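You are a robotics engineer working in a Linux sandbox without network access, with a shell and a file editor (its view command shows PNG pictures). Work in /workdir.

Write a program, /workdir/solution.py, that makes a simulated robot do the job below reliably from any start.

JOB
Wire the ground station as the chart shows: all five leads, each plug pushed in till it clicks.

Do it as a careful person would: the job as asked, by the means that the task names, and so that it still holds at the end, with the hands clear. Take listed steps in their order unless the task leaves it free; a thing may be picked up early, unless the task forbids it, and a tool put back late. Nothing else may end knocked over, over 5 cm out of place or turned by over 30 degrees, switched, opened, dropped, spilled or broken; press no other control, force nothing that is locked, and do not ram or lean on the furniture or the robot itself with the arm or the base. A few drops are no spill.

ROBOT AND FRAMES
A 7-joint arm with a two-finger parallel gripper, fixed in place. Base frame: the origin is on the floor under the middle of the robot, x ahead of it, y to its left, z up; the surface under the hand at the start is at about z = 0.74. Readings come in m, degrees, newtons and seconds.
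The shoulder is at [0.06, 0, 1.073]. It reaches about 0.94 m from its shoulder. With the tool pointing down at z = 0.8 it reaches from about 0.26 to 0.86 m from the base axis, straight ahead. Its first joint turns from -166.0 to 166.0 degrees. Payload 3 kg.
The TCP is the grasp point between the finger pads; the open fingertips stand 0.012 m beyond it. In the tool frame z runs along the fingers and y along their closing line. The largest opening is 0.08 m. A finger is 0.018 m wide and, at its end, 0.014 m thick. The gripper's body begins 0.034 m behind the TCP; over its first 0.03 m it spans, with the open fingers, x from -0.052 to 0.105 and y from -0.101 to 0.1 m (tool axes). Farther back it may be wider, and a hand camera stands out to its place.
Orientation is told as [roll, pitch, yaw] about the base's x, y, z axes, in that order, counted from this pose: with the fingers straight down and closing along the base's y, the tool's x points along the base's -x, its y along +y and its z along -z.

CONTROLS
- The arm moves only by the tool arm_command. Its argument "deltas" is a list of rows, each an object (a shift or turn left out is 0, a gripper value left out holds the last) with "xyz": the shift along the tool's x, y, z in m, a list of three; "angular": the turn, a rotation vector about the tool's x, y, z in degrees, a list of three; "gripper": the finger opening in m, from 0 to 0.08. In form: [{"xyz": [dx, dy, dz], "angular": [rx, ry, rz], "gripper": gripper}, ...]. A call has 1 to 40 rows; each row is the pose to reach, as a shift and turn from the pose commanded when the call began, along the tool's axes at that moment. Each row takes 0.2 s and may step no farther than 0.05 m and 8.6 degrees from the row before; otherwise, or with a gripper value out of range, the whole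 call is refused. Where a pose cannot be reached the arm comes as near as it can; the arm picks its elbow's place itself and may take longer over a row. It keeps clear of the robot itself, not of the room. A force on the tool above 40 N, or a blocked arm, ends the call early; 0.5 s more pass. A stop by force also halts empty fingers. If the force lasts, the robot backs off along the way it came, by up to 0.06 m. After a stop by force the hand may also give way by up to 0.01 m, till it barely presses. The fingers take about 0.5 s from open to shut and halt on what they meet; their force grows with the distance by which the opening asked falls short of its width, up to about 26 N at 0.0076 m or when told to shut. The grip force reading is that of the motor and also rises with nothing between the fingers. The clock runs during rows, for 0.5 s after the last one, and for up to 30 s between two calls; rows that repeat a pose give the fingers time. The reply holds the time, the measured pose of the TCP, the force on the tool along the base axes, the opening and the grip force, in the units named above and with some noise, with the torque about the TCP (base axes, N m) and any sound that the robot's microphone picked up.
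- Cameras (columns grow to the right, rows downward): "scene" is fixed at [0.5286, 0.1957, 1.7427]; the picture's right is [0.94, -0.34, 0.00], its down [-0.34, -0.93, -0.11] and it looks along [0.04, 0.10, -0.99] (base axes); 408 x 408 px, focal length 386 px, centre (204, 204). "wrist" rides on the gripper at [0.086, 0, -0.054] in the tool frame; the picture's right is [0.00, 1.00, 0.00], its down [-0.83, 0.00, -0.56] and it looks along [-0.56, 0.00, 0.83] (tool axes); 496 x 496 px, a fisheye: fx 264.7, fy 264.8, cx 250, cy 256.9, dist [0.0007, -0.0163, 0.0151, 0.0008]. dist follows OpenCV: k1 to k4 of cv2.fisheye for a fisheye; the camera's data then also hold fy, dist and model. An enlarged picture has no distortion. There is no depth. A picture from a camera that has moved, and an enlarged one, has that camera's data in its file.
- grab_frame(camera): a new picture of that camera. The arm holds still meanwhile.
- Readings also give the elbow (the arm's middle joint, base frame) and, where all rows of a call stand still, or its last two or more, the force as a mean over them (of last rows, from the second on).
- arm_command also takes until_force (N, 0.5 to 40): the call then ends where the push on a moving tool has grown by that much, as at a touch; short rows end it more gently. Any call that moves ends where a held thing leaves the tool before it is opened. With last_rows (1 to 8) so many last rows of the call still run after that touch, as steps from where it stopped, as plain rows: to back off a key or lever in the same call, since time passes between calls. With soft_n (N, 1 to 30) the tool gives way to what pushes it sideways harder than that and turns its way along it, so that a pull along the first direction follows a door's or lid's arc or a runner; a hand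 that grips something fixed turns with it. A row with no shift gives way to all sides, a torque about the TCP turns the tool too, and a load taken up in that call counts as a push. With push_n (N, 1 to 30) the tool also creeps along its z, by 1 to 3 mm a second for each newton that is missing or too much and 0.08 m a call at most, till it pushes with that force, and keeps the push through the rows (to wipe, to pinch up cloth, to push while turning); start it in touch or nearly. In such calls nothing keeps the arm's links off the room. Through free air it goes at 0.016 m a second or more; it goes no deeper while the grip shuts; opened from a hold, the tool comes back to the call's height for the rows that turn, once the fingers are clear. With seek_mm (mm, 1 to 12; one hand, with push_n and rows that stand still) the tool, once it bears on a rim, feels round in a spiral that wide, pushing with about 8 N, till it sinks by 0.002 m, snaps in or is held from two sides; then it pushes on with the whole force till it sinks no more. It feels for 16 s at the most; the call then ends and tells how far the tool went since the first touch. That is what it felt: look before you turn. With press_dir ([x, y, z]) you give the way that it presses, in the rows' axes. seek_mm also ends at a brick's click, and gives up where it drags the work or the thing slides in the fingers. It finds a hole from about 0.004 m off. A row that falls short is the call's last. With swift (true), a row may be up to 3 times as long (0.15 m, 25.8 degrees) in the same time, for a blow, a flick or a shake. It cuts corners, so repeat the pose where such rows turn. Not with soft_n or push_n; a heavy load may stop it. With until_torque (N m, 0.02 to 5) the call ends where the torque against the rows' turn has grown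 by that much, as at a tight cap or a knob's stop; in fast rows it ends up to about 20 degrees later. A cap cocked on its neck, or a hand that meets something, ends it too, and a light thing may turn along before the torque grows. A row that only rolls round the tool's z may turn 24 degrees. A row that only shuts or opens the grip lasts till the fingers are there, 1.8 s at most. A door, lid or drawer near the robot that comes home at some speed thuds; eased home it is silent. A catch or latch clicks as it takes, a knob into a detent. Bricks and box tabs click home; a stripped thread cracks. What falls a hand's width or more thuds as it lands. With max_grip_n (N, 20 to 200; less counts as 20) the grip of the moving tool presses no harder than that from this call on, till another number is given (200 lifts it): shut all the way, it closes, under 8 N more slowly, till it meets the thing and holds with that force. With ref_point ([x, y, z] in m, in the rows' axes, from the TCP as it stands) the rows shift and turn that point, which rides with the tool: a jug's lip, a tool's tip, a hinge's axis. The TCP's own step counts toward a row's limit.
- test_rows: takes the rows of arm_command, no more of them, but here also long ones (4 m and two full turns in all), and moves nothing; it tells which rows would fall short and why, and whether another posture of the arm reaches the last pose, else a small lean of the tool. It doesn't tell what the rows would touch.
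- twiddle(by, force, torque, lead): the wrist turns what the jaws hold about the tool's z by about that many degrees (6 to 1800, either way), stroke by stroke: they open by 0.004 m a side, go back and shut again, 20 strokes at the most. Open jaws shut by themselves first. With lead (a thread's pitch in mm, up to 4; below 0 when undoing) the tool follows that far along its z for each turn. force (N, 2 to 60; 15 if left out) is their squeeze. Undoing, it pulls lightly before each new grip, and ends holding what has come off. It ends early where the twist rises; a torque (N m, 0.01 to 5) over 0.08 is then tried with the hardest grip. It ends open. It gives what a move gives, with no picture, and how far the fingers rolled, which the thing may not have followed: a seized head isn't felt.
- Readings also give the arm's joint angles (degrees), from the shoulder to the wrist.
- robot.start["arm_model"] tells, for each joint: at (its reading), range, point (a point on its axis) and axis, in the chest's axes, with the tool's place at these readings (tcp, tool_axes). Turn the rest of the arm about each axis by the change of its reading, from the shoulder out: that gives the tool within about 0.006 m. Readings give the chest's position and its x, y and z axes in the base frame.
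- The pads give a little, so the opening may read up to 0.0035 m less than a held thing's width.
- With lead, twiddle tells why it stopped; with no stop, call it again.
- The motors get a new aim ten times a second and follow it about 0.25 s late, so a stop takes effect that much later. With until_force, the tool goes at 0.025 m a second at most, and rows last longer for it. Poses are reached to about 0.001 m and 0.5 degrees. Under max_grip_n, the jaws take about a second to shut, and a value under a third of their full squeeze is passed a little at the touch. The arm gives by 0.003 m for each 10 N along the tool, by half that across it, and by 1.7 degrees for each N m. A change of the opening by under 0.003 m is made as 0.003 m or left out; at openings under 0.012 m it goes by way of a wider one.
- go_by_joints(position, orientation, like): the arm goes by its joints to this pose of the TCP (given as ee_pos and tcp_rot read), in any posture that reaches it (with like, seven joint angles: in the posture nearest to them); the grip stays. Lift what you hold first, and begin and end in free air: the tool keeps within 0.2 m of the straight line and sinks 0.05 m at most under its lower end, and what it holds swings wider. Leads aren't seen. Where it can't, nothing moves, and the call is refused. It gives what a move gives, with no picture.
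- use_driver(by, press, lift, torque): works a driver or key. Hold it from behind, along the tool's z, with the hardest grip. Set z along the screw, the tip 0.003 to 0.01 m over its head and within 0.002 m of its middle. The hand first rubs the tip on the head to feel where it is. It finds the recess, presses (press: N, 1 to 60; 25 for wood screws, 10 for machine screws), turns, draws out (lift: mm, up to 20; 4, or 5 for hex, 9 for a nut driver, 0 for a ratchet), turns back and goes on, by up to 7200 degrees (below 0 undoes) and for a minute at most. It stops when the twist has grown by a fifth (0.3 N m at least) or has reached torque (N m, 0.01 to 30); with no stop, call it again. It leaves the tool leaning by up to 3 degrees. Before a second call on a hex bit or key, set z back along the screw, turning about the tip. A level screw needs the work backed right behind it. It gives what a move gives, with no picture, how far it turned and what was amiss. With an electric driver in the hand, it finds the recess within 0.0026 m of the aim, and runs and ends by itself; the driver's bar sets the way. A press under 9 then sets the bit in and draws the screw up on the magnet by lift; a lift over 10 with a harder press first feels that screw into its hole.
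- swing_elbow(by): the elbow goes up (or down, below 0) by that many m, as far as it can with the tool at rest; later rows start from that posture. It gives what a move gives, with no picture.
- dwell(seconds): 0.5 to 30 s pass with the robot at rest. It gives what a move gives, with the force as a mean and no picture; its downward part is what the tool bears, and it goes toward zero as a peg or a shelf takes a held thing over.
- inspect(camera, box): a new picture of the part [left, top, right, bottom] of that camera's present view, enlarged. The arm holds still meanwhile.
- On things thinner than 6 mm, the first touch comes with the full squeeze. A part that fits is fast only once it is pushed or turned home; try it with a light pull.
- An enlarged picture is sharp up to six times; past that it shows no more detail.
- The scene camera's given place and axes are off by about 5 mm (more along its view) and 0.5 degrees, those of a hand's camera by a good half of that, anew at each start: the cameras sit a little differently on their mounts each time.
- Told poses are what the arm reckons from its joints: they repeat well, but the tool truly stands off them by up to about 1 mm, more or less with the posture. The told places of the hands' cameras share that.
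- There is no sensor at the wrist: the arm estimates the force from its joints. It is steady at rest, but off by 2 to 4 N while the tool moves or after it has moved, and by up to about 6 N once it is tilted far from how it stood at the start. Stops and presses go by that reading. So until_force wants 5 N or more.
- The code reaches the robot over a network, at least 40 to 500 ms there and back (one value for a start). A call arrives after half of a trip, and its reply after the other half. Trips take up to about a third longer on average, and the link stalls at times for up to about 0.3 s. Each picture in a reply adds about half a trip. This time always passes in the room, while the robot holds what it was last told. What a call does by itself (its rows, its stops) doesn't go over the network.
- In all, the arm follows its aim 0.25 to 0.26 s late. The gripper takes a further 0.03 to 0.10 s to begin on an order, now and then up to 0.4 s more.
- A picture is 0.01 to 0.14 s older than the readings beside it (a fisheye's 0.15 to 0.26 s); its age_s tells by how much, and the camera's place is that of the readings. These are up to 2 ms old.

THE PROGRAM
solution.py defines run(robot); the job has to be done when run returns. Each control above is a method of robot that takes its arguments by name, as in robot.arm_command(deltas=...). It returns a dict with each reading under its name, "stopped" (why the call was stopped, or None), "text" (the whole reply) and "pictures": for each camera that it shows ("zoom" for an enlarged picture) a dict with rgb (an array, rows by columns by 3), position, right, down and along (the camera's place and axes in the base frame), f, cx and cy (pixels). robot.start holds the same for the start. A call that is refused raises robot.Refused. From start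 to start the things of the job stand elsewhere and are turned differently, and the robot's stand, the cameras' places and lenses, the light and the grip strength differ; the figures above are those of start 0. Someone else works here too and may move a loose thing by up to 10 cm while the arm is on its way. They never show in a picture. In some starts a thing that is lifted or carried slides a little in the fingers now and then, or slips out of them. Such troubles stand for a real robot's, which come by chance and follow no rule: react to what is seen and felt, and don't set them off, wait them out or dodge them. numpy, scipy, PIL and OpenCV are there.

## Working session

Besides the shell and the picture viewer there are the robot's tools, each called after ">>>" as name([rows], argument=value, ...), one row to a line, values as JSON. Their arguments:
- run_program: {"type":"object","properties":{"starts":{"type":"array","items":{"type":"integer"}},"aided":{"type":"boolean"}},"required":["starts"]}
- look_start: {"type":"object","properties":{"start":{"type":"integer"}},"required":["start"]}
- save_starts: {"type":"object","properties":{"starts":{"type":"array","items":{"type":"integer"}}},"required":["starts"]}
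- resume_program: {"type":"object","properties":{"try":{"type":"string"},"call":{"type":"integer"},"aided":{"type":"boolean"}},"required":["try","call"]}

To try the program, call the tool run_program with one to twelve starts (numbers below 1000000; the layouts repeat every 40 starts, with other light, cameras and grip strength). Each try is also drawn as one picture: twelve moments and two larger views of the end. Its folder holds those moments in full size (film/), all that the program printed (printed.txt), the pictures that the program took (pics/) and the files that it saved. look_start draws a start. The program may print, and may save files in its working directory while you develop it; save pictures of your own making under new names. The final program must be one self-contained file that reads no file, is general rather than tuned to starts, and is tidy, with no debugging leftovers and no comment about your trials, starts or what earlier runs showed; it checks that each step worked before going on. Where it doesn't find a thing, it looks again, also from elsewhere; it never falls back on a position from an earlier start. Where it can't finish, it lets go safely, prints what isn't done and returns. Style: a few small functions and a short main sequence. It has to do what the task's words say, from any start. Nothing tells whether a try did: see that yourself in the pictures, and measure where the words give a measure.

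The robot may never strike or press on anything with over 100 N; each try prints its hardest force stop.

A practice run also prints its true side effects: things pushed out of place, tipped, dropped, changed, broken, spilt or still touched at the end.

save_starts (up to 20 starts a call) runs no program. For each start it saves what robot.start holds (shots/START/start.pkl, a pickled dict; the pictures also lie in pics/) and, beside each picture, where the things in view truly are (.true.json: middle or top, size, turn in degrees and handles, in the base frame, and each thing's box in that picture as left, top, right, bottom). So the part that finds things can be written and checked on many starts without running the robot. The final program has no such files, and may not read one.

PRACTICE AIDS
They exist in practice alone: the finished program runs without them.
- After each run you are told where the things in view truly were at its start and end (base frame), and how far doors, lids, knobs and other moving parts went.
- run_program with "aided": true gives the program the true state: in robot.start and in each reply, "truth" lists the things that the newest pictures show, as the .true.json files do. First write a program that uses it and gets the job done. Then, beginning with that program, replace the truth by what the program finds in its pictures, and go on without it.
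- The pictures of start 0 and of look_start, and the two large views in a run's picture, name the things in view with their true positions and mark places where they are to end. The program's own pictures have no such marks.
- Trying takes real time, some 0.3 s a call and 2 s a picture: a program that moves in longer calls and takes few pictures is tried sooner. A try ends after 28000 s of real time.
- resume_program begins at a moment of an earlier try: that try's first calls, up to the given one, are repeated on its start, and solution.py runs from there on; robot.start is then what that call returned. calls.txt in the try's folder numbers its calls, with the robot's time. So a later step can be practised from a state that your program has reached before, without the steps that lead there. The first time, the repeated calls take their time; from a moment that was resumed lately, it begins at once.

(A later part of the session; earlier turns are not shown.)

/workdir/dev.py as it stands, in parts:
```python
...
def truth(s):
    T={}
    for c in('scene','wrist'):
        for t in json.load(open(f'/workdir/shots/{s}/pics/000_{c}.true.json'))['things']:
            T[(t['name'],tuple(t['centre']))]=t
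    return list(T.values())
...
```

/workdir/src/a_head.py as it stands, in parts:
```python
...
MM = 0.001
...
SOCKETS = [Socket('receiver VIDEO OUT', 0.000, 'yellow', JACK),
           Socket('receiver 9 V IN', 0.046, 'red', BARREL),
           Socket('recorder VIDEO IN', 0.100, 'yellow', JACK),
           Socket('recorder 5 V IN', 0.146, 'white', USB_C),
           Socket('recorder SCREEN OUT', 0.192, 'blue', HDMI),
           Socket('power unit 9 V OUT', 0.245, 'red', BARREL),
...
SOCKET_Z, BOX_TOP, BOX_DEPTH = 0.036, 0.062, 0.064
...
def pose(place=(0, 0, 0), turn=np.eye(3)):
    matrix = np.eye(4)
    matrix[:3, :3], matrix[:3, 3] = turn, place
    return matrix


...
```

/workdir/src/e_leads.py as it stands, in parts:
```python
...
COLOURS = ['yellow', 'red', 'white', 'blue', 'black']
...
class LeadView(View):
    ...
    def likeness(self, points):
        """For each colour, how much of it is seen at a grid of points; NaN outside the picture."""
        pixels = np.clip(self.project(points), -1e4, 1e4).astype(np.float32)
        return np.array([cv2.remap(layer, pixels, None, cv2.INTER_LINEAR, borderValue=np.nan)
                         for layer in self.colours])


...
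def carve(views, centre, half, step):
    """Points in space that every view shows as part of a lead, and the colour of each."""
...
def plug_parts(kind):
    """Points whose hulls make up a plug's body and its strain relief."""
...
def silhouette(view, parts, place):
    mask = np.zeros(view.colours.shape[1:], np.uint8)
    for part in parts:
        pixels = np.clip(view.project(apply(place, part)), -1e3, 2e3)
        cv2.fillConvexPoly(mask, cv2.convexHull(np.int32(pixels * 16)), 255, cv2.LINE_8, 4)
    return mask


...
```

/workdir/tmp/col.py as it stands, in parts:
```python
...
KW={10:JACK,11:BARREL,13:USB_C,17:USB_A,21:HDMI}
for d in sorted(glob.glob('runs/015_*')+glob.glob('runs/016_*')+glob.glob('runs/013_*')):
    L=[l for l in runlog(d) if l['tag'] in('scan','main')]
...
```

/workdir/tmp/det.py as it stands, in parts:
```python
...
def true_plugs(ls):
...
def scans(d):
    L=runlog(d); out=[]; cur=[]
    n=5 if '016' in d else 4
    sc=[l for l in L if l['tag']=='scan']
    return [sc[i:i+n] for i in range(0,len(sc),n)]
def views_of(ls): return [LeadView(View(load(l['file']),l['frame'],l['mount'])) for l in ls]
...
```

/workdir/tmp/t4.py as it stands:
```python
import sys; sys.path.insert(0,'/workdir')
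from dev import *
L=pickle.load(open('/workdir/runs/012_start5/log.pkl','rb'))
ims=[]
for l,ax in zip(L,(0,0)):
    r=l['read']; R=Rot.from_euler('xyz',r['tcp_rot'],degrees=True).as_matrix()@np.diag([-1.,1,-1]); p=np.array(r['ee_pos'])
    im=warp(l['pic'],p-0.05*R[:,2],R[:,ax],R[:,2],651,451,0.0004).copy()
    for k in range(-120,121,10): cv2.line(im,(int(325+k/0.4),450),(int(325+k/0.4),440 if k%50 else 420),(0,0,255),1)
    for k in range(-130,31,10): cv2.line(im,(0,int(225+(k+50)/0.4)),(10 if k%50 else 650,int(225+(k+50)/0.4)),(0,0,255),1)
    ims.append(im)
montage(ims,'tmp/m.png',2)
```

```bash
cd /workdir && cat src/aided1.py src/t4.py; cat tmp/held.py tmp/det.py tmp/vis.py; ls runs
```

```text
def block(x,y,z,step=0.004):
    return np.stack(np.meshgrid(*[np.linspace(a,b,max(1,int(np.ceil((b-a)/step))+1)) for a,b in (x,y,z)]),-1).reshape(-1,3)
BODY=np.vstack([block((-.021,.021),(-.102,.102),(-.034,-.034)),block((-.052,-.029),(-.017,.017),(-.046,-.046)),block((.075,.109),(-.013,.013),(-.051,-.051)),block((-.009,.009),(-.028,.028),(.012,.012))])
def clear(tool):
    p=apply(tool,BODY)
    return not ((p[:,0]>-0.028)&(p[:,0]<0.484)&(p[:,1]>-0.003)&(p[:,2]<BOX_TOP+0.0015)).any()
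def reach_lean(arm,p):
    q=apply(arm.frame,p); return max(0,(np.hypot(q[0]-0.06,q[1])-0.782)/0.0032)
def scan(arm):
    T={}
    xs=[0.02,0.155,0.29,0.42]
    for x in (xs if arm.command[0,3]<0.22 else xs[::-1]):
        arm.move(hand((x,-0.07,0.195),0,-15),rest=1,step=0.045,grip=0.06)
        arm.look([(x-0.17,-0.14,0),(x+0.17,-0.14,0),(x,-0.31,0),(x,0.03,0)])
        for t in LOG[-1]['truth']: T[(t['colour'],*(t['c']*500).round())]=t
    NOTE['scan']=NOTE.get('scan',0)+1
    return list(T.values())
def run(robot):
    robot=Spy(robot); arm=Arm(robot); t0=time.time()
    try: main(arm)
    finally: dump(); print('real',round(time.time()-t0))
def main(arm):
    ok=find_station(arm)
    print('station',ok,NOTE['cal'][0],'%.2f'%(NOTE['cal'][1]*1e3),'z %.1f'%((arm.frame[2,3]-TABLE)*1e3),'yaw %.2f'%np.degrees(np.arctan2(arm.frame[1,0],arm.frame[0,0])),'mount',(arm.mount[:3,3]*1e3).round(1),Rotation.from_matrix(arm.mount[:3,:3]).as_rotvec(degrees=True).round(2))
    NOTE['done']=()
    for i in (0,9,8,1,3,6,4,7,5,2):
        s=SOCKETS[i]; k=s.kind; NOTE['socket']=i
        T=[t for t in scan(arm) if t['colour']==s.colour and abs(t['size'][0]-k.width)<0.0015 and t['c'][2]<0.025]
        if not T: print(i,'none'); continue
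        t=min(T,key=lambda t:abs(t['c'][0]-s.x)); h=t['heading']; flip=abs(h)>100
        if flip: h=(h+360)%360-180
        d=euler('z',h)@Y; L=k.body+k.nose+RELIEF
        body=t['c']+d*(L/2-k.nose-k.body/2)
        msg='%d %s x %4d y %4d h %4d%s t %d'%(i,s.colour[:3],body[0]*1e3,body[1]*1e3,h,' FLIP' if flip else '',t['tilt'])
        g=body*(1,1,0)-0.001*d
        l0=max(reach_lean(arm,g),reach_lean(arm,(s.x,-0.016,0)))
        zz=lambda l:0.012*np.cos(np.radians(l))+0.009*np.sin(np.radians(l))+0.0006
        C=[(abs(m)/10+l/4,h+m,l) for m in range(-40,41,5) for l in (l0,max(l0,6),max(l0,11),18) if clear(hand(g+zz(l)*Z,h+m,l))]
        if not C: print(msg,'TOO NEAR'); continue
        _,th,LEAN=min(C); msg+=' mis %d lean %d'%(th-h,LEAN)
        op=k.width+0.012+0.03*abs(np.sin(np.radians(th-h)))
        arm.move(hand(g+0.07*Z,th,LEAN),grip=op,rest=1,step=0.04)
        NOTE['stage']='pre'; arm.look(corners(body,(0.04,0.04,0)))
        arm.move(hand(g+0.028*Z,th,LEAN)); arm.trim(hand(g+0.028*Z,th,LEAN),0.0007)
        ok=arm.move(shifted(arm.command,(zz(LEAN)-0.028)*Z),step=0.002,until_force=9)
        zt=arm.measured[2,3]; ft=arm.reading['wrist_force'][2]
        arm.move(arm.command,grip=0) or arm.move(arm.command,grip=0)
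        inhand=apply(np.linalg.inv(arm.measured),body*(1,1,0)+k.height/2*Z)
        msg+=' | z %+.1f%s f %.0f gap %+.1f grip %.0f'%((zt-zz(LEAN))*1e3,'' if ok else 'S',ft,(arm.gap-k.width)*1e3,arm.reading['finger_force'])
        R=hand((0,0,0),0,LEAN); off=apply(R,inhand*(1,0,1))+(k.body/2+k.nose)*Y
        goal=hand(mouth(s)-off,0,LEAN)
        arm.move(shifted(arm.command,0.05*Z),hand((s.x,-0.10,0.063),0,LEAN-10),rest=1,step=0.02)
        NOTE['stage']='hand'; NOTE['inhand']=inhand; NOTE['lean']=LEAN; arm.look(corners(apply(arm.measured,inhand),(0.02,0.028,0.008)))
        tt=[t for t in LOG[-1]['truth'] if t['colour']==s.colour and np.linalg.norm(t['c']-arm.measured[:3,3])<0.03]
        if tt: msg+=' slip %s %d'%(((apply(np.linalg.inv(arm.measured),tt[0]['c'])-inhand)*1e3-(L/2-k.nose-k.body/2)*1e3*X).round().astype(int),tt[0]['tilt']-100)
        arm.move(shifted(goal,(0,-0.025,0.017)),shifted(goal,(0,-0.004,0)),step=0.015); arm.trim(shifted(goal,(0,-0.004,0)))
        NOTE['stage']='near'; arm.look(corners(mouth(s),(0.02,0.02,0.012)))
        arm.heard=[]
        ok=arm.move(shifted(arm.command,(0.004+k.nose+0.005)*Y),step=0.0015,until_force=21)
        e=(arm.measured[:3,3]-goal[:3,3])*1e3
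        print(msg,'|','SNAP' if 'snap' in str(arm.heard) else 'fail','' if ok else 'S','d %+.1f x %.1f z %.1f'%(e[1]-k.nose*1e3,e[0],e[2]))
        if 'snap' in str(arm.heard): NOTE['done']+=(i,)
        if ok: arm.move(shifted(arm.command,(arm.measured[1,3]-arm.command[1,3])*Y))
        arm.move(arm.command,grip=k.width+0.014)
        arm.move(shifted(arm.command,0.045*Z),rest=1)
        NOTE['stage']='after'; arm.look(corners(mouth(s)-0.015*Y,(0.025,0.03,0.012)))
    scan(arm)
def run(robot):
    robot=Spy(robot); arm=Arm(robot); t0=time.time()
    try: main(arm)
    finally: dump(); print('real',round(time.time()-t0))
def scan(arm):
    xs=[0.0,0.12,0.24,0.36,0.48]; V=[]
    for x in (xs if arm.command[0,3]<0.22 else xs[::-1]):
        arm.move(arm.within_reach(hand((x,-0.07,0.18),0,-15)),rest=1,step=0.045,grip=0.06)
        V.append(LeadView(arm.look([(x-0.16,-0.12,0),(x+0.16,-0.12,0),(x,-0.27,0),(x,0.02,0)])))
    return V
def main(arm):
    ok=find_station(arm)
    print('station',ok,NOTE['cal'][0],'%.2f'%(NOTE['cal'][1]*1e3),'z %.1f'%((arm.frame[2,3]-TABLE)*1e3),'tip',(arm.tip[:3,3]*1e3).round(1))
    for colour,mode,n in (('black','cable',1),('blue','cable',4),('white','cable',8),('red','high',0),('yellow','press',0),('blue','press',0),('white','high',0),('red','cable',5),('black','press',0)):
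        V=scan(arm); pts,col=carve(V,(0.28,-0.14),(0.34,0.14),0.002)
        P=[refine_plug(V,p) for p in find_plugs(V,(0.29,-0.14),(0.35,0.14)) if p.colour==colour][:2]
        p=min(P,key=lambda p:-p.pose[0,3]); h=yaw_of(p.pose)
        if mode=='cable':
            c=follow_cable(pts[col==COLOURS.index(colour)],p)[n]; g=c[:3,3]*(1,1,0); h=yaw_of(c); op=0.013; z=0.0105
        else: g=p.pose[:3,3]*(1,1,0); op=p.kind.width+0.007 if mode=='high' else 0; z=0.0168 if mode=='high' else 0.012+p.kind.height-0.0025
        lean=0 if g[1]<-0.075 else 10
        z+=0.0014*(lean>0)
        arm.move(hand(g+0.07*Z,h,lean),grip=op,step=0.04); arm.move(hand(g+0.03*Z,h,lean),rest=1); arm.trim(hand(g+0.03*Z,h,lean))
        ok=arm.move(shifted(arm.command,(z-0.03)*Z),step=0.003,until_force=12,rest=1)
        zt=arm.measured[2,3]; f=arm.reading['wrist_force']
        if mode=='cable': arm.move(shifted(arm.command,(zt+0.0003-arm.command[2,3])*Z),rest=1)
        z2=arm.measured[2,3]
        if mode!='press': arm.move(arm.command,grip=0)
        gap=arm.gap
        if mode=='cable': arm.move(shifted(arm.command,0.008*Z))
        arm.move(shifted(arm.command,(0.025,-0.035,0)),step=0.008,rest=1)
        gap2=arm.gap; arm.look(corners(arm.measured[:3,3],(0.04,0.04,0)))
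        if mode!='press': arm.move(arm.command,grip=op)
        arm.move(shifted(arm.command,0.05*Z))
        arm.move(hand((p.pose[0,3],-0.07,0.15),0,-15),rest=1); arm.look(corners(p.pose[:3,3],(0.08,0.08,0)))
        c0=apply(p.pose,((p.kind.nose-RELIEF)/2*Y))
        t=min([t for t in LOG[-1]['truth'] if t['colour']==colour],key=lambda t:np.linalg.norm(t['c']-c0-(0.012,-0.017,0)))
        print(colour,mode,n,'lean',lean,'z %.1f>%.1f f %.0f gap %.1f %.1f'%(zt*1e3,z2*1e3,f[2],gap*1e3,gap2*1e3),ok,'moved',((t['c']-c0)*1e3).round(),'h %d>%d'%(yaw_of(p.pose),t['heading']))
from det import *
from ref import draw
import itertools
data=[]
for s in (1,5,8,15,33,39):
    for l in runlog(f'runs/015_start{s}'):
        if l['tag']=='main' and l['note']['stage']=='hand':
            so=SOCKETS[l['note']['socket']]; k=so.kind
            if abs(l['gap']-k.width)>0.003: continue
            lat={1:-1.4,5:1.6,8:1.9,15:-1.1,33:.6,39:1.85}[s]*MM
            ph=l['tool']@pose(l['note']['inhand']*(1,0,1)+lat*Y,hand((0,0,0),0,l['note']['lean'])[:3,:3].T)
            tt=[t for t in l['truth'] if t['colour']==so.colour and np.linalg.norm(t['c']-l['tool'][:3,3])<0.03]
            if tt: data.append((s,views_of([l])[0],Plug(so.colour,k,ph,0),apply(np.linalg.inv(ph),tt[0]['c'])*1e3,tt[0]['tilt']-80))
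def fit(v,p,sig,mix,rel):
    own=v.colours[COLOURS.index(p.colour)]
    ev=own-cv2.GaussianBlur(own,(0,0),sig*MM*v.picture['f']/0.1)+mix*(2*own-1)
    parts=plug_parts(p.kind)[:1+rel]
    pl=lambda z,a:p.pose@pose((0,0,z*MM),euler('x',a))
    def sc(z,a):
        m=silhouette(v,parts,pl(z,a)); return cv2.mean(ev,m)[0]*cv2.countNonZero(m)
    z,a=max(itertools.product(np.arange(-4,10,1.),range(-24,25,4)),key=lambda x:sc(*x))
    z,a=max(itertools.product(z+np.arange(-1,1.1,.25),a+np.arange(-4,4.1,1)),key=lambda x:sc(*x))
    return z,a,p._replace(pose=pl(z,a))
for sig,mix,rel in ((0.5,0,0),(0.5,0,1),(1,0,0),(0.5,0.05,0)):
    R={}
    for s,v,p,tr,tp in data:
        z,a,q=fit(v,p,sig,mix,rel); R.setdefault(p.colour+str(round(p.kind.width*1e3)),[]).append((z-tr[2],a-tp))
    print(sig,mix,rel,' | '.join('%s z %+.1f~%.1f p %+d~%.1f bad %d/%d'%(c,*[f(np.array(r)[:,i]) for i in(0,1) for f in(np.median,lambda x:1.5*np.median(abs(x-np.median(x))))],(abs(np.array(r)-np.median(r,0))>(1.5,7)).any(1).sum(),len(r)) for c,r in R.items()))
ims=[draw(v,fit(v,p,0.5,0,0)[2]) for s,v,p,tr,tp in data if p.kind.round]
montage(ims[:32],'tmp/m.png',8,240)
from dev import *
import sys,time
g=lib('a_head','b_arm','e_leads'); globals().update({k:v for k,v in g.items() if k not in('project',)})
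KW={10:JACK,11:BARREL,13:USB_C,17:USB_A,21:HDMI}
def true_plugs(ls):
    T={}
    for l in ls:
        for t in l['truth']:
            k=KW[round(t['size'][0]*1e3)]; h=t['heading']
            if abs(h)>100: h=(h+360)%360-180
            body=t['c']+euler('z',h)@Y*((k.body+k.nose+RELIEF)/2-k.nose-k.body/2)
            if not any(np.linalg.norm(body-q.pose[:3,3])<0.004 for q in T.values()): T[len(T)]=Plug(t['colour'],k,pose(body,euler('z',h)),t['tilt'])
    return list(T.values())
def scans(d):
    L=runlog(d); out=[]; cur=[]
    n=5 if '016' in d else 4
    sc=[l for l in L if l['tag']=='scan']
    return [sc[i:i+n] for i in range(0,len(sc),n)]
def views_of(ls): return [LeadView(View(load(l['file']),l['frame'],l['mount'])) for l in ls]
if __name__=='__main__':
  good=[];bad=[]
  for d in sorted(glob.glob('runs/015_*')+glob.glob('runs/016_*')):
    if d[-2:] in('36','14','10') and '016' in d: continue
    for k,ls in list(enumerate(scans(d)))[::2]:
        V=views_of(ls); T=[t for t in true_plugs(ls) if t.pose[2,3]<0.025]
        t0=time.time(); P=find_plugs(V,(0.29,-0.14),(0.35,0.14)); dt=time.time()-t0
        used=set(); msg=''
        for t in T:
            m=[i for i,p in enumerate(P) if p.colour==t.colour and np.linalg.norm((p.pose-t.pose)[:2,3])<0.007]
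            if not m: msg+=' MISS %s %s'%(t.colour,(t.pose[:3,3]*1e3).round()); continue
            p=P[m[0]]; used.add(m[0]); e=np.linalg.inv(t.pose)@p.pose
            good.append((p.score,e[0,3]*1e3,e[1,3]*1e3,yaw_of(e)))
            if p.kind!=t.kind or abs(yaw_of(e))>15 or p.score<0.8: msg+=' ODD %s %.2f kind %s yaw %d'%(t.colour,p.score,p.kind==t.kind,yaw_of(e))
        for i,p in enumerate(P):
            if i not in used:
                bad.append(p.score)
                if p.score>0.87: msg+=' FALSE %s %.2f %s'%(p.colour,p.score,(p.pose[:2,3]*1e3).round())
        if msg: print(d[5:],k,'%.1fs'%dt,msg)
  print(np.percentile(good,(1,5,50,95,99),axis=0).round(2)); print(len(good),len(bad),np.percentile(bad,(50,90,99,100)))
from det import *
PAL=np.array([(255,255,0),(255,0,0),(255,255,255),(0,80,255),(0,255,0)])
def topmap(pts,col,plugs=(),x0=-0.07,x1=0.62,y0=-0.27,k=1.35,foot=()):
    W,H=int((x1-x0)*1e3*k),int((0.01-y0)*1e3*k); im=np.full((H,W,3),40,np.uint8)
    px=lambda p:(int((x1-p[0])*1e3*k),int((p[1]-y0)*1e3*k))
    for i in np.argsort(pts[:,2]):
        cv2.circle(im,px(pts[i]),max(1,int(k*.7)),(PAL[col[i]]*(0.35+0.65*min(pts[i,2]/0.036,1))).tolist(),-1)
    for s in SOCKETS: cv2.circle(im,px((s.x,0)),4,PAL[COLOURS.index(s.colour)].tolist(),-1)
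    for p in plugs:
        w,l=p.kind.width/2,p.kind.body/2
        cv2.polylines(im,[np.array([px(q) for q in apply(p.pose,[(-w,-l,0),(w,-l,0),(w,l,0),(0,l+p.kind.nose,0),(-w,l,0)])])],True,(255,0,255),1)
    for f in foot: cv2.polylines(im,[np.array([px(q) for q in f])],True,(0,255,255),1)
    return im
if __name__=='__main__':
  ims=[]
  for d,k in (('015_start5',6),('015_start5',8),('015_start8',7),('015_start39',6),('015_start1',8),('015_start15',5),('016_start37',0),('016_start30',0)):
    V=views_of(scans('runs/'+d)[k]); t0=time.time()
    pts,col=carve(V,(0.28,-0.14),(0.34,0.14),0.002); print(len(pts),time.time()-t0)
    ims.append(topmap(pts,col,[p for p in find_plugs(V,(0.29,-0.14),(0.35,0.14)) if p.score>0.87]))
  montage(ims,'tmp/m.png',2)
002_start1
004_start0
005_start0
006_start0
007_start0
008_start0
009_start0
010_start0
011_start0
012_start5
013_start25
014_start0
015_start1
015_start15
015_start33
015_start39
015_start5
015_start8
016_start10
016_start12
016_start14
016_start17
016_start3
016_start30
016_start36
016_start37
017_start0
018_start9
```

View /workdir/start0/pics/000_wrist.png

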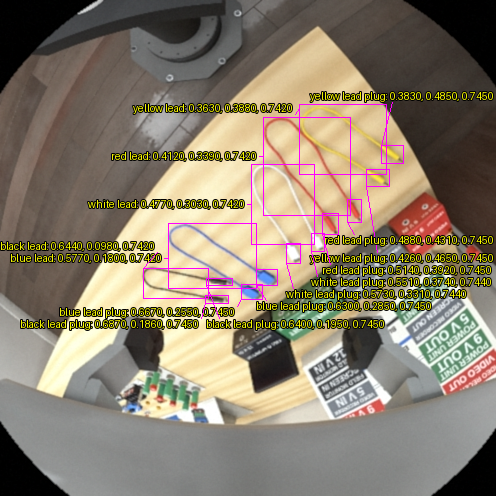

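View /workdir/start0/pics/000_scene.png

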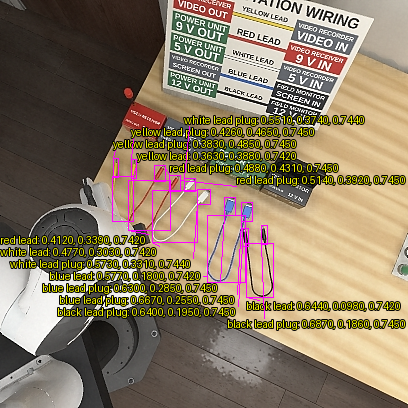

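```bash
cd /workdir && cat py && cd tmp && ls && cd .. && PYTHONPATH=tmp ./py tmp/vis.py 2>&1 | tail -3; cat runs/015_start5/printed.txt | head -20;  cat runs/015_start8/printed.txt | head -20
```

```text
#!/bin/bash
cd /workdir; PYTHONPATH=/workdir:$PYTHONPATH exec python3 "$@"
ba.pkl
ba0.py
ba1.py
base.py
cal.py
cal2.py
cal3.py
cal4.py
col.py
col2.py
det.py
held.py
m.png
m2.png
m_scene0.png
m_scene1.png
m_wrist0.png
m_wrist1.png
mid.py
mid2.py
ref.py
s0.png
t1.py
t2.py
t3.py
t4.py
t5.py
vis.py
  File "/workdir/dev.py", line 1, in <module>
    import json,pickle,glob,numpy as np,cv2
ModuleNotFoundError: No module named 'cv2'
station True 31 0.13 z -0.2 yaw -44.97 mount [ 3.1 -3.   0.6] [ 0.09 -0.17 -0.2 ]
0 yel x   12 y -104 h  -17 t 90 mis 0 lean 0 | z +0.3 f 1 gap -1.4 grip 36 slip [ 0  0 -1] -20 | SNAP S d +0.6 x 1.3 z 0.1
9 bla x  449 y  -64 h   14 t 90 mis 0 lean 0 | z +0.1 f 2 gap -1.4 grip 37 slip [0 0 0] -19 | SNAP S d -0.6 x 1.4 z -0.1
8 blu x  343 y -143 h    9 t 90 mis 0 lean 0 | z +0.2 f 1 gap -1.0 grip 37 slip [ 0 -1  0] -20 | SNAP  d +0.4 x 1.3 z -0.0
1 red x  107 y  -66 h  -37 t 90 mis 15 lean 0 | z +0.2 f 1 gap -1.4 grip 37 slip [ 0  0 -2] -21 | SNAP S d -0.2 x 1.4 z 0.1
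3 whi x  209 y  -64 h    0 t 90 mis 0 lean 0 | z +0.6 f 1 gap -0.8 grip 37 slip [0 1 0] -18 | SNAP S d -0.0 x 1.2 z -0.5
6 whi x  253 y  -64 h  -28 t 90 mis 5 lean 0 | z +0.2 f 0 gap -0.9 grip 37 slip [-1  0 -1] -20 | SNAP  d +0.0 x 1.3 z -0.3
4 blu x  285 y -141 h   58 t 90 mis 0 lean 0 | z +0.5 f 0 gap -1.0 grip 37 slip [ 0  0 -1] -20 | fail S d -9.0 x -0.0 z 0.5
7 bla x  505 y  -41 h  -10 t 90 mis 0 lean 0 | z +0.1 f 0 gap -1.1 grip 37 slip [ 1 -1  0] -20 | SNAP  d -0.5 x 1.2 z 0.1
5 red x  151 y  -91 h  -41 t 90 mis 0 lean 0 | z +3.8 f 6 gap -1.4 grip 37 slip [0 1 0] -21 | fail S d -3.3 x 1.4 z 0.5
   !! short 264 [-0.0026 -0.0075 -0.0086] chest axes: [[1.0, 0.0, 0.0003], [0.0, 1.0, 0.0002], [-0.0003, -0.0002, 1.0]]
2 yel x   80 y  -92 h  -49 t 90 mis 5 lean 0 | z +3.8 f 9 gap +0.1 grip 37 slip [-9  3 -9] 1 | fail S d -1.6 x 1.8 z 0.9
real 311
station True 31 0.22 z 0.1 yaw -44.94 mount [ 2.6 -2.5 -1. ] [-0.08  0.29 -0.07]
0 yel x    0 y  -88 h   10 t 90 mis 0 lean 5 | z -0.3 f 4 gap -1.3 grip 34 slip [1 0 0] -20 | SNAP  d +1.2 x 1.1 z -0.1
9 bla x  442 y -127 h   24 t 90 mis 0 lean 0 | z +3.4S f 3 gap -1.5 grip 34 slip [ 0 -1  0] -20 | SNAP S d -0.3 x 1.7 z -0.3
8 blu x  406 y  -47 h   17 t 90 mis 0 lean 6 | z -0.2 f 2 gap -0.9 grip 34 slip [ 0  0 -1] -20 | fail S d -8.4 x 0.1 z -0.8
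1 red x  119 y  -72 h  -17 t 90 mis 0 lean 1 | z -0.2 f 4 gap -1.3 grip 34 slip [0 0 0] -20 | SNAP S d -0.4 x 1.3 z -0.3
3 whi x  221 y  -86 h   -1 t 90 mis 0 lean 0 | z -0.2 f 2 gap -0.8 grip 34 slip [0 0 0] -19 | SNAP S d +0.1 x 1.4 z -0.2
6 whi x  264 y  -82 h  -44 t 90 mis 10 lean 0 | z -0.2 f 2 gap -0.8 grip 34 slip [0 0 0] -19 | fail S d -9.4 x 0.3 z -0.2
4 blu x  354 y  -55 h    2 t 90 mis 0 lean 0 | z +0.3 f 2 gap -0.9 grip 34 slip [-1  0  0] -20 | SNAP S d +0.1 x 1.4 z -0.3
7 bla x  519 y  -40 h  -13 t 90 mis 5 lean 0 | z -0.2 f 1 gap -1.1 grip 34 slip [0 0 0] -20 | SNAP S d +0.2 x 1.7 z -0.2
5 red x  166 y  -84 h  -32 t 90 mis 0 lean 0 | z +3.8S f 4 gap -1.5 grip 34 slip [-2  0 -1] -22 | SNAP S d -2.5 x 1.5 z -0.2
2 yel x   65 y  -49 h  -19 t 90 mis 5 lean 6 | z +3.7 f 8 gap -1.5 grip 34 slip [-1  3  1] -20 | SNAP S d -0.9 x 1.6 z -0.4
real 278
```

View /workdir/tmp/m.png

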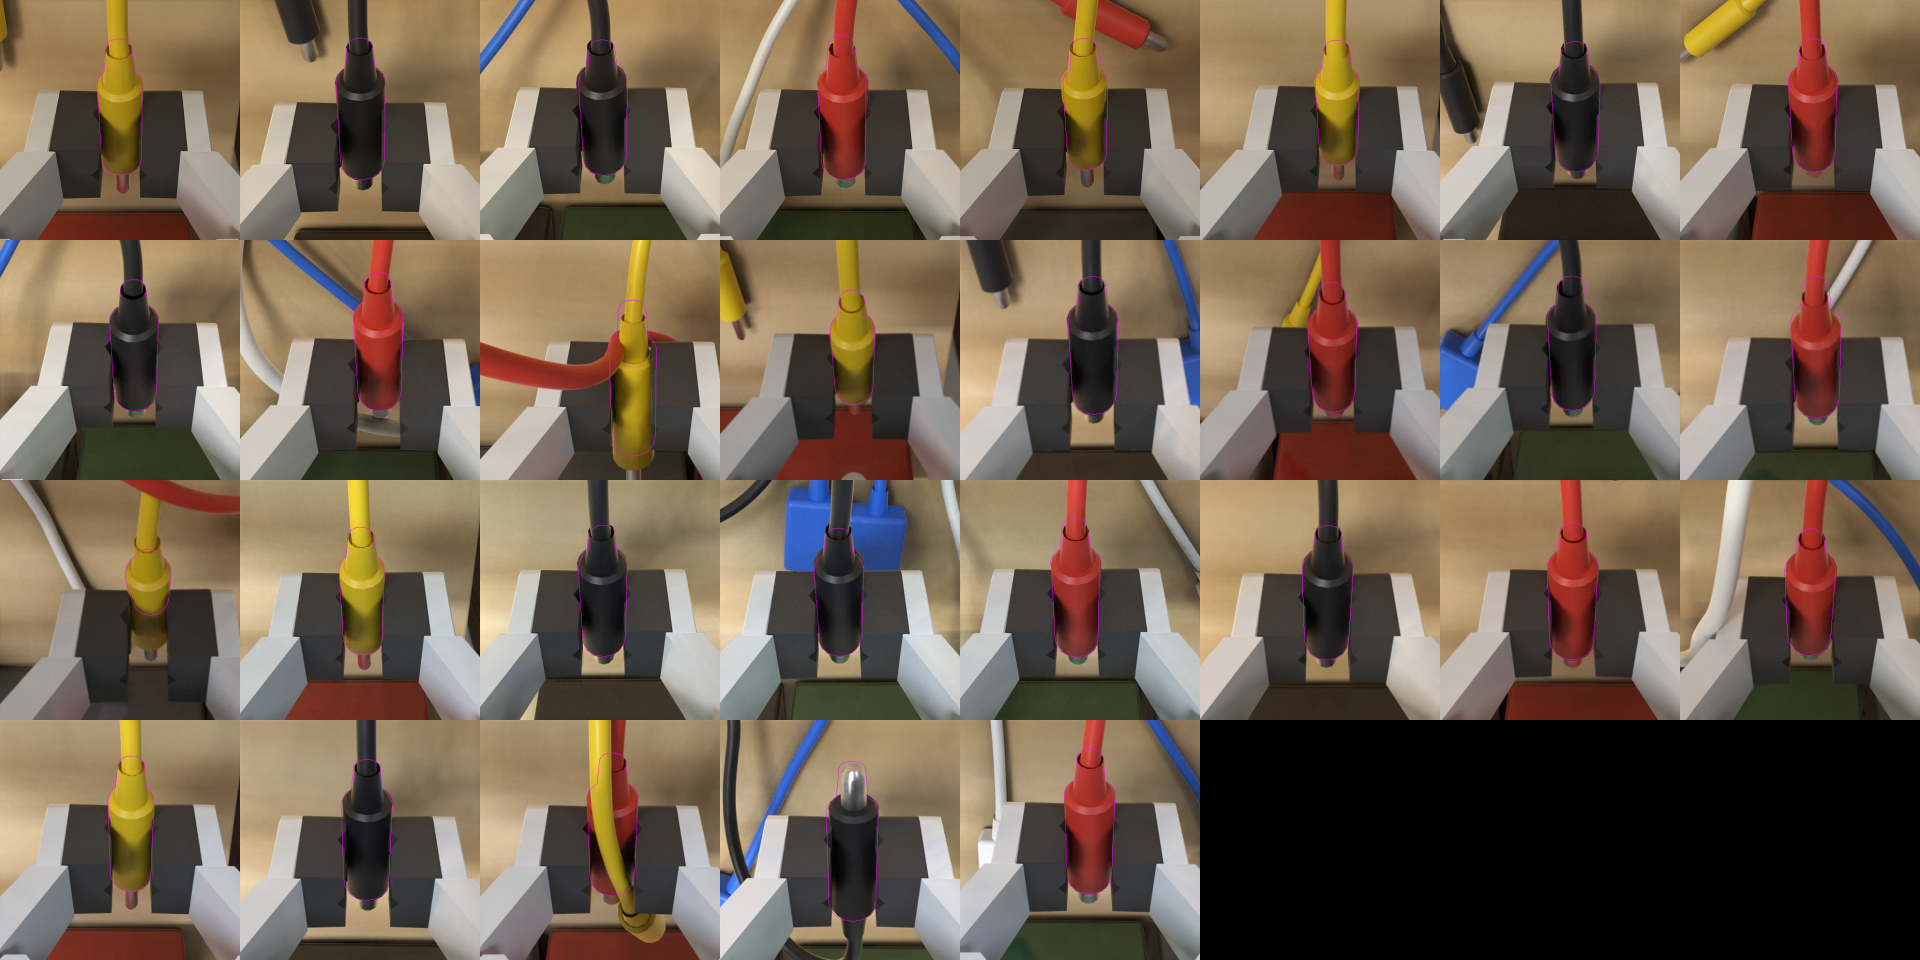

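```bash
cd /workdir && ./py tmp/vis.py 2>&1 | tail -3
```

```text
27799 0.2614762783050537
22975 0.30685901641845703
21851 0.3070046901702881
```

View /workdir/tmp/m.png

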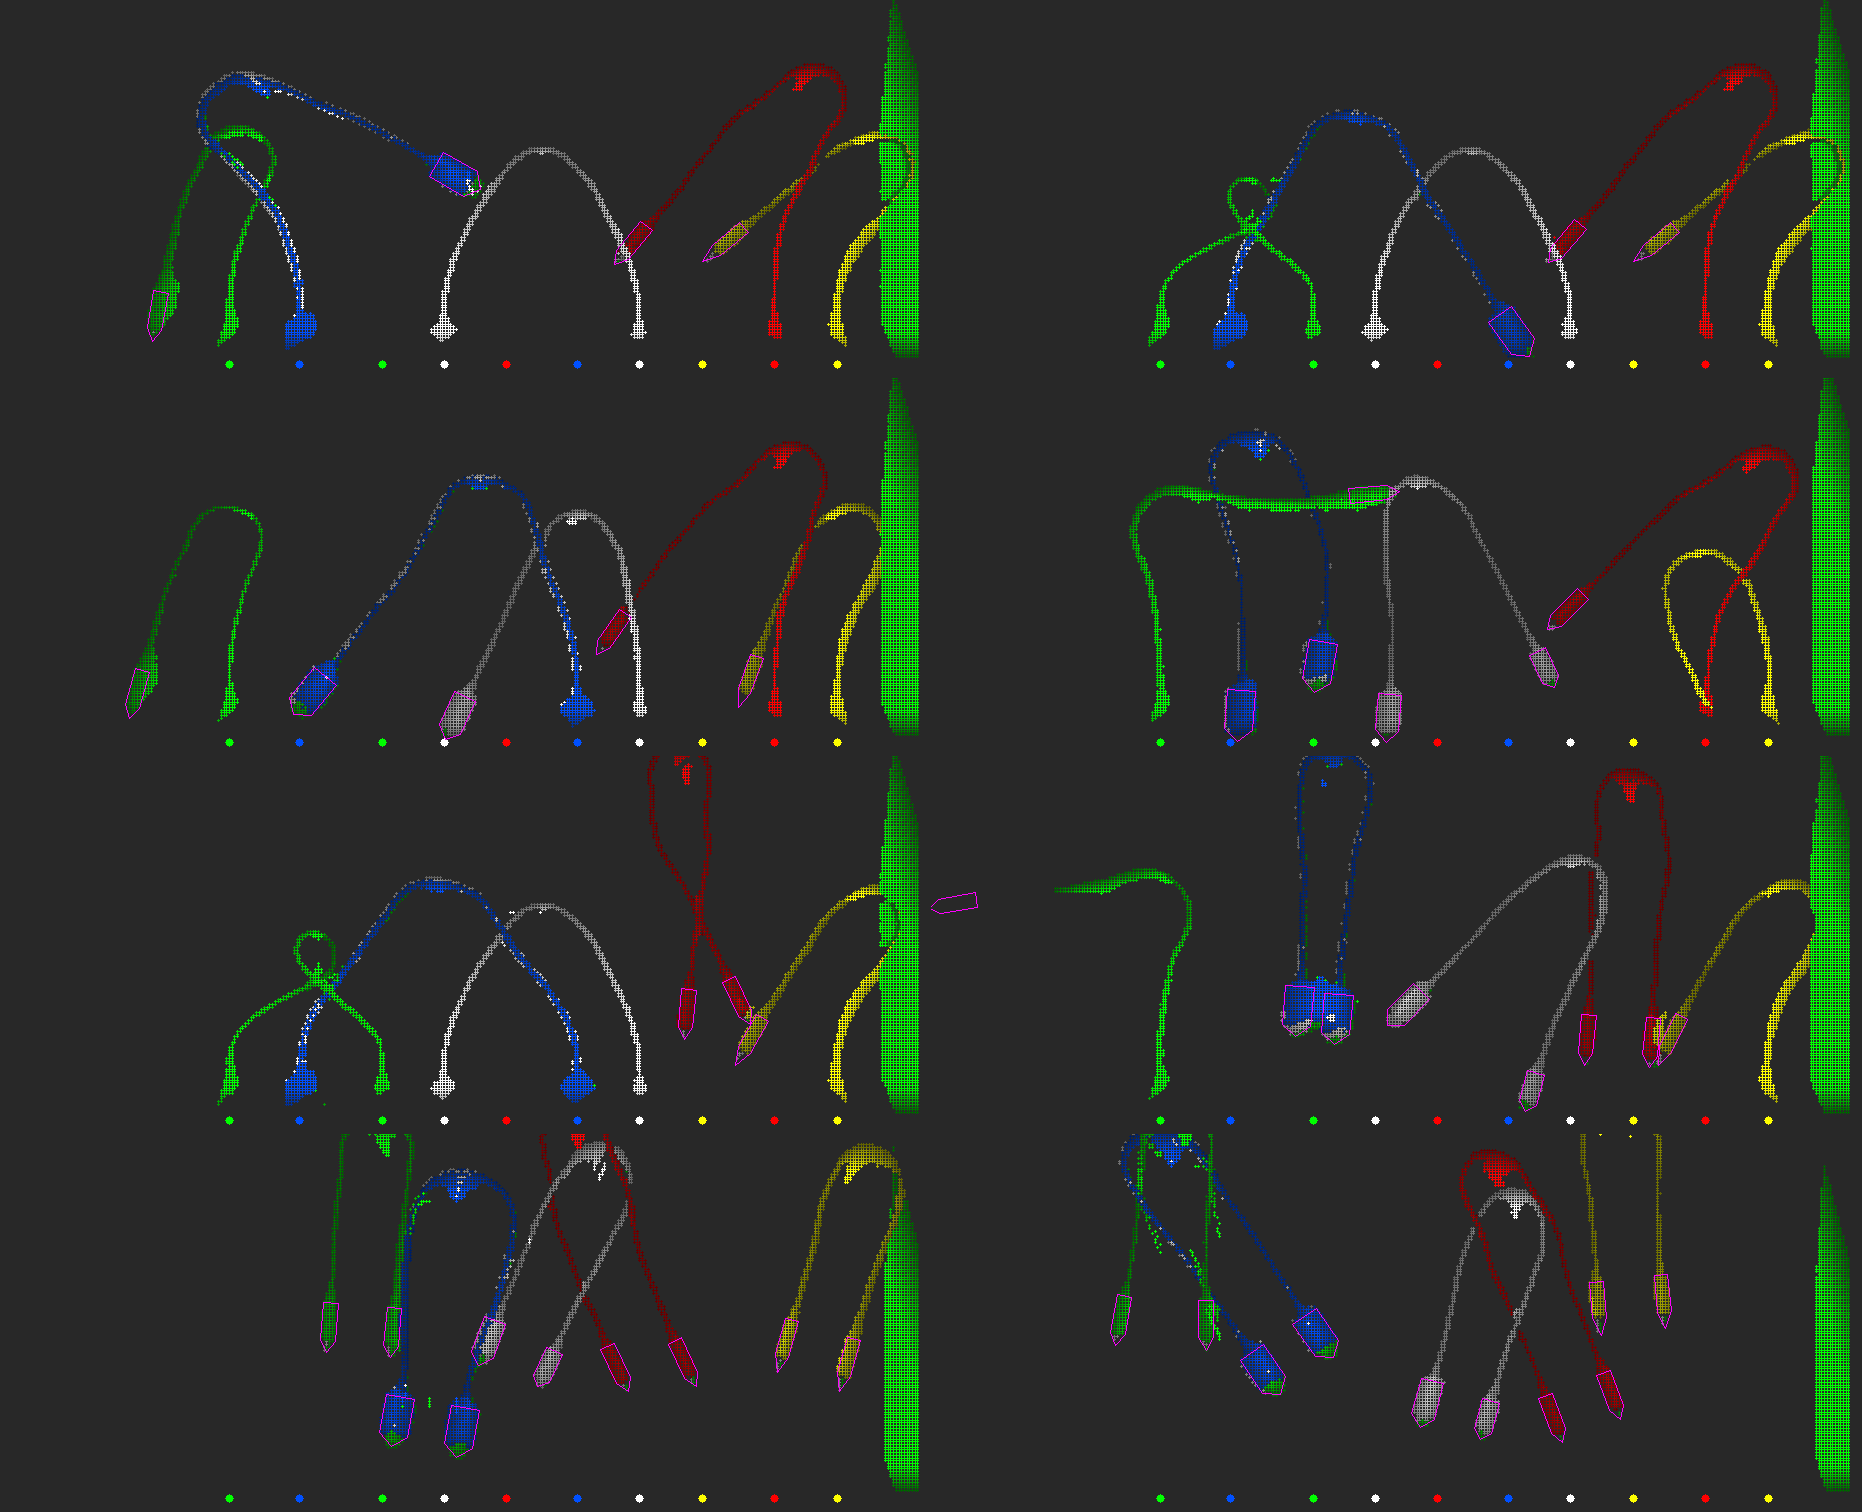

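```bash
cd /workdir && cat > tmp/t6.py <<'E'
from det import *
import collections
names=collections.Counter()
for s in range(40):
    for t in truth(s): names[t['name']]+=1
print(names)
def edges(v,colour,place):
    own=v.colours[COLOURS.index(colour)]
    return own-cv2.GaussianBlur(own,(0,0),max(1.2,MM*v.picture['f']/np.linalg.norm(place-v.eye)))
R=collections.defaultdict(list)
for d in sorted(glob.glob('runs/015_*')+glob.glob('runs/013_*')):
    for ls in scans(d)[3::3]:
        V=views_of(ls); T=true_plugs(ls)
        pts,col=carve(V,(0.28,-0.14),(0.34,0.14),0.002)
        for i,s in enumerate(SOCKETS):
            t=[t for t in T if t.colour==s.colour and t.pose[2,3]>0.03 and abs(t.pose[0,3]-s.x)<0.005]
            n=((col==COLOURS.index(s.colour))&(abs(pts-(s.x,-0.033,0.036))<(0.004,0.009,0.006)).all(1)).sum()
            home=pose((s.x,-s.kind.body/2,SOCKET_Z))
            W=[v for v in V if np.isfinite(v.likeness(home[None,None,:3,3])).all()]
            E=[edges(v,s.colour,home[:3,3]) for v in W]; parts=plug_parts(s.kind)
            def sc(o):
                ms=[silhouette(v,parts,pose(-o*MM*Y)@home) for v in W]
                return sum(cv2.mean(e,m)[0]*cv2.countNonZero(m) for e,m in zip(E,ms))
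            if t:
                o=max(np.arange(-6,12,0.25),key=sc); R[i].append((n,o,-t[0].pose[1,3]*1e3-s.kind.body*500))
            else: R['no',i].append(n)
for i in range(10):
    a=np.array(R[i]); print(i,SOCKETS[i].colour,len(a),'n',a[:,0].min(),np.median(a[:,0]),'out',a[:,1].min(),np.median(a[:,1]),a[:,1].max(),'true %.1f'%np.median(a[:,2]),'empty n max',max(R['no',i],default=-1))
E
./py tmp/t6.py
```

```text
Counter({'yellow lead plug': 80, 'red lead plug': 80, 'white lead plug': 80, 'blue lead plug': 80, 'black lead plug': 80, 'yellow lead': 40, 'red lead': 40, 'white lead': 40, 'blue lead': 40, 'black lead': 40, 'lithium cell': 1, 'wiring chart': 1})
0 yellow 15 n 74.0 83.0 out -0.25 0.75 2.0 true -1.0 empty n max 0
1 red 9 n 67.0 94.0 out 1.0 1.25 3.5 true 0.5 empty n max 0Traceback (most recent call last):
  File "/workdir/tmp/t6.py", line 28, in <module>
    a=np.array(R[i]); print(i,SOCKETS[i].colour,len(a),'n',a[:,0].min(),np.median(a[:,0]),'out',a[:,1].min(),np.median(a[:,1]),a[:,1].max(),'true %.1f'%np.median(a[:,2]),'empty n max',max(R['no',i],default=-1))
                                                           ~^^^^^
IndexError: too many indices for array: array is 1-dimensional, but 2 were indexed
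```

```bash
cd /workdir && sed -i 's/^    a=np.array(R\[i\]); print/    if not R[i]: continue\n    a=np.array(R[i]); print/; s/scans(d)\[3::3\]/scans(d)[2::2]/' tmp/t6.py && ./py tmp/t6.py | tail -10
```

```text
0 yellow 25 n 74.0 83.0 out 0.25 0.75 2.0 true -1.0 empty n max 0
1 red 16 n 0.0 91.0 out -6.0 1.375 3.25 true 0.7 empty n max 17
2 yellow 2 n 79.0 81.0 out 0.75 1.0 1.25 true -0.6 empty n max 0
3 white 10 n 0.0 57.0 out -6.0 -0.625 0.25 true -0.5 empty n max 0
4 blue 6 n 96.0 102.0 out -1.0 -0.125 3.25 true -0.5 empty n max 0
5 red 8 n 0.0 69.0 out -6.0 0.375 4.0 true -0.3 empty n max 0
6 white 12 n 43.0 82.0 out -1.0 0.0 3.5 true -0.8 empty n max 0
7 black 10 n 60.0 74.0 out -6.0 0.0 1.5 true -0.3 empty n max 1
8 blue 12 n 67.0 88.0 out -5.25 -0.25 0.25 true -0.1 empty n max 0
9 black 34 n 0.0 79.0 out -6.0 -0.5 1.25 true -0.2 empty n max -1
```

```bash
cd /workdir && cat >> tmp/t6.py <<'E'
for i in range(10):
    print(i,[tuple(np.round(r,1)) for r in R[i] if r[0]<30 or abs(r[1]-r[2])>1.8 or r[2]>1])
E
./py tmp/t6.py | tail -10; cat runs/013_start25/printed.txt | cut -c1-150
```

```text
0 [(87.0, 0.8, -1.8), (88.0, 1.0, -1.8), (86.0, 1.2, -1.8), (87.0, 0.5, -1.8), (87.0, 0.8, -1.8), (78.0, 0.5, -1.4), (81.0, 1.5, -1.4), (81.0, 0.8, -1.4), (82.0, 0.8, -1.4), (83.0, 1.0, -1.4), (81.0, 1.0, -0.9), (86.0, 1.5, -0.6), (79.0, 1.0, -1.0), (74.0, 2.0, -1.0)]
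1 [(0.0, -6.0, -0.4), (77.0, 3.0, 4.4), (67.0, 3.0, 4.4), (61.0, 3.0, 4.4), (66.0, 3.2, 3.7)]
2 []
3 [(63.0, -6.0, 0.2), (61.0, -6.0, 0.2), (0.0, -6.0, 0.2)]
4 [(97.0, 3.2, 3.7)]
5 [(0.0, -6.0, -0.3), (0.0, -6.0, -0.3), (76.0, 1.5, 1.6), (105.0, 4.0, 3.4)]
6 [(88.0, -0.2, 1.2), (43.0, -0.5, 3.3), (104.0, 3.5, 3.3)]
7 [(80.0, -6.0, -0.3), (77.0, 1.2, -0.6)]
8 [(67.0, -4.8, 2.3), (71.0, -5.2, 2.3)]
9 [(85.0, -6.0, -0.2), (0.0, -6.0, -0.2), (0.0, -6.0, -0.2), (0.0, -6.0, -0.2), (75.0, -4.5, -0.6), (80.0, -0.5, 1.6), (79.0, -0.8, 1.6), (78.0, 1.2, 1.6), (81.0, 0.0, 1.6), (82.0, -0.2, 1.6), (81.0, -3.5, 0.4), (80.0, -1.2, 0.7), (78.0, -3.2, -0.0), (77.0, -3.5, -0.2), (61.0, -5.2, -0.2), (78.0, -2.8, -0.2)]
station True 29 0.12 z -0.4 yaw -44.98 mount [ 0.2  0.7 -6.8] [-0.08  0.09  0.05]
0 yel x  -17 y  -96 h   -3 tilt 90 | z 14.6 f 6 gap -1.5 grip 40 | [] S depth -8.0 x 0.1 z -0.7
   !! call 54 stopped in row 5: the held thing left the tool; the commanded pose is now the measured one [-0.9, 0.5, 0.3]
2 yel x   57 y  -53 h  -16 tilt 90 | z 14.6S f 0 gap -1.5 grip 40 | []  depth +3.8 x 0.2 z 1.0
   !! call 77 stopped in row 1: the force on the tool passed its limit at 40 N (the readings are from after the stop); the commanded pose is now the m
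9 bla x  432 y  -65 h    1 tilt 90 | z 14.4 f 6 gap -1.5 grip 40 | ['heard: snap']  depth -0.1 x 1.0 z 0.2
7 bla x  495 y  -35 h   -3 tilt 90 | z 14.2 f 5 gap -1.5 grip 40 | ['heard: snap'] S depth -0.5 x 1.1 z 0.1
3 whi x  211 y  -72 h   19 tilt 90 | z 14.2 f 6 gap -1.0 grip 40 | ['heard: snap'] S depth -0.3 x 0.8 z 0.2
6 whi x  249 y  -53 h  -27 tilt 90 TOO NEAR
1 red x  124 y  -73 h  -22 tilt 90 | z 18.3S f 2 gap -1.8 grip 40 | ['heard: snap']  depth -0.4 x 1.2 z -0.5
5 red x  171 y  -87 h  -34 tilt 90 | z 14.4S f 3 gap -1.3 grip 40 | ['heard: snap']  depth +0.2 x 0.9 z -0.4
   !! call 205 stopped in row 1: the force on the tool passed its limit at 40 N (the readings are from after the stop); the commanded pose is now the 
4 blu x  335 y  -51 h   15 tilt 90 | z 14.3 f 5 gap -1.0 grip 40 | [] S depth -7.4 x -0.4 z -0.4
8 blu x  375 y  -36 h  -30 tilt 90 TOO NEAR
real 334
```

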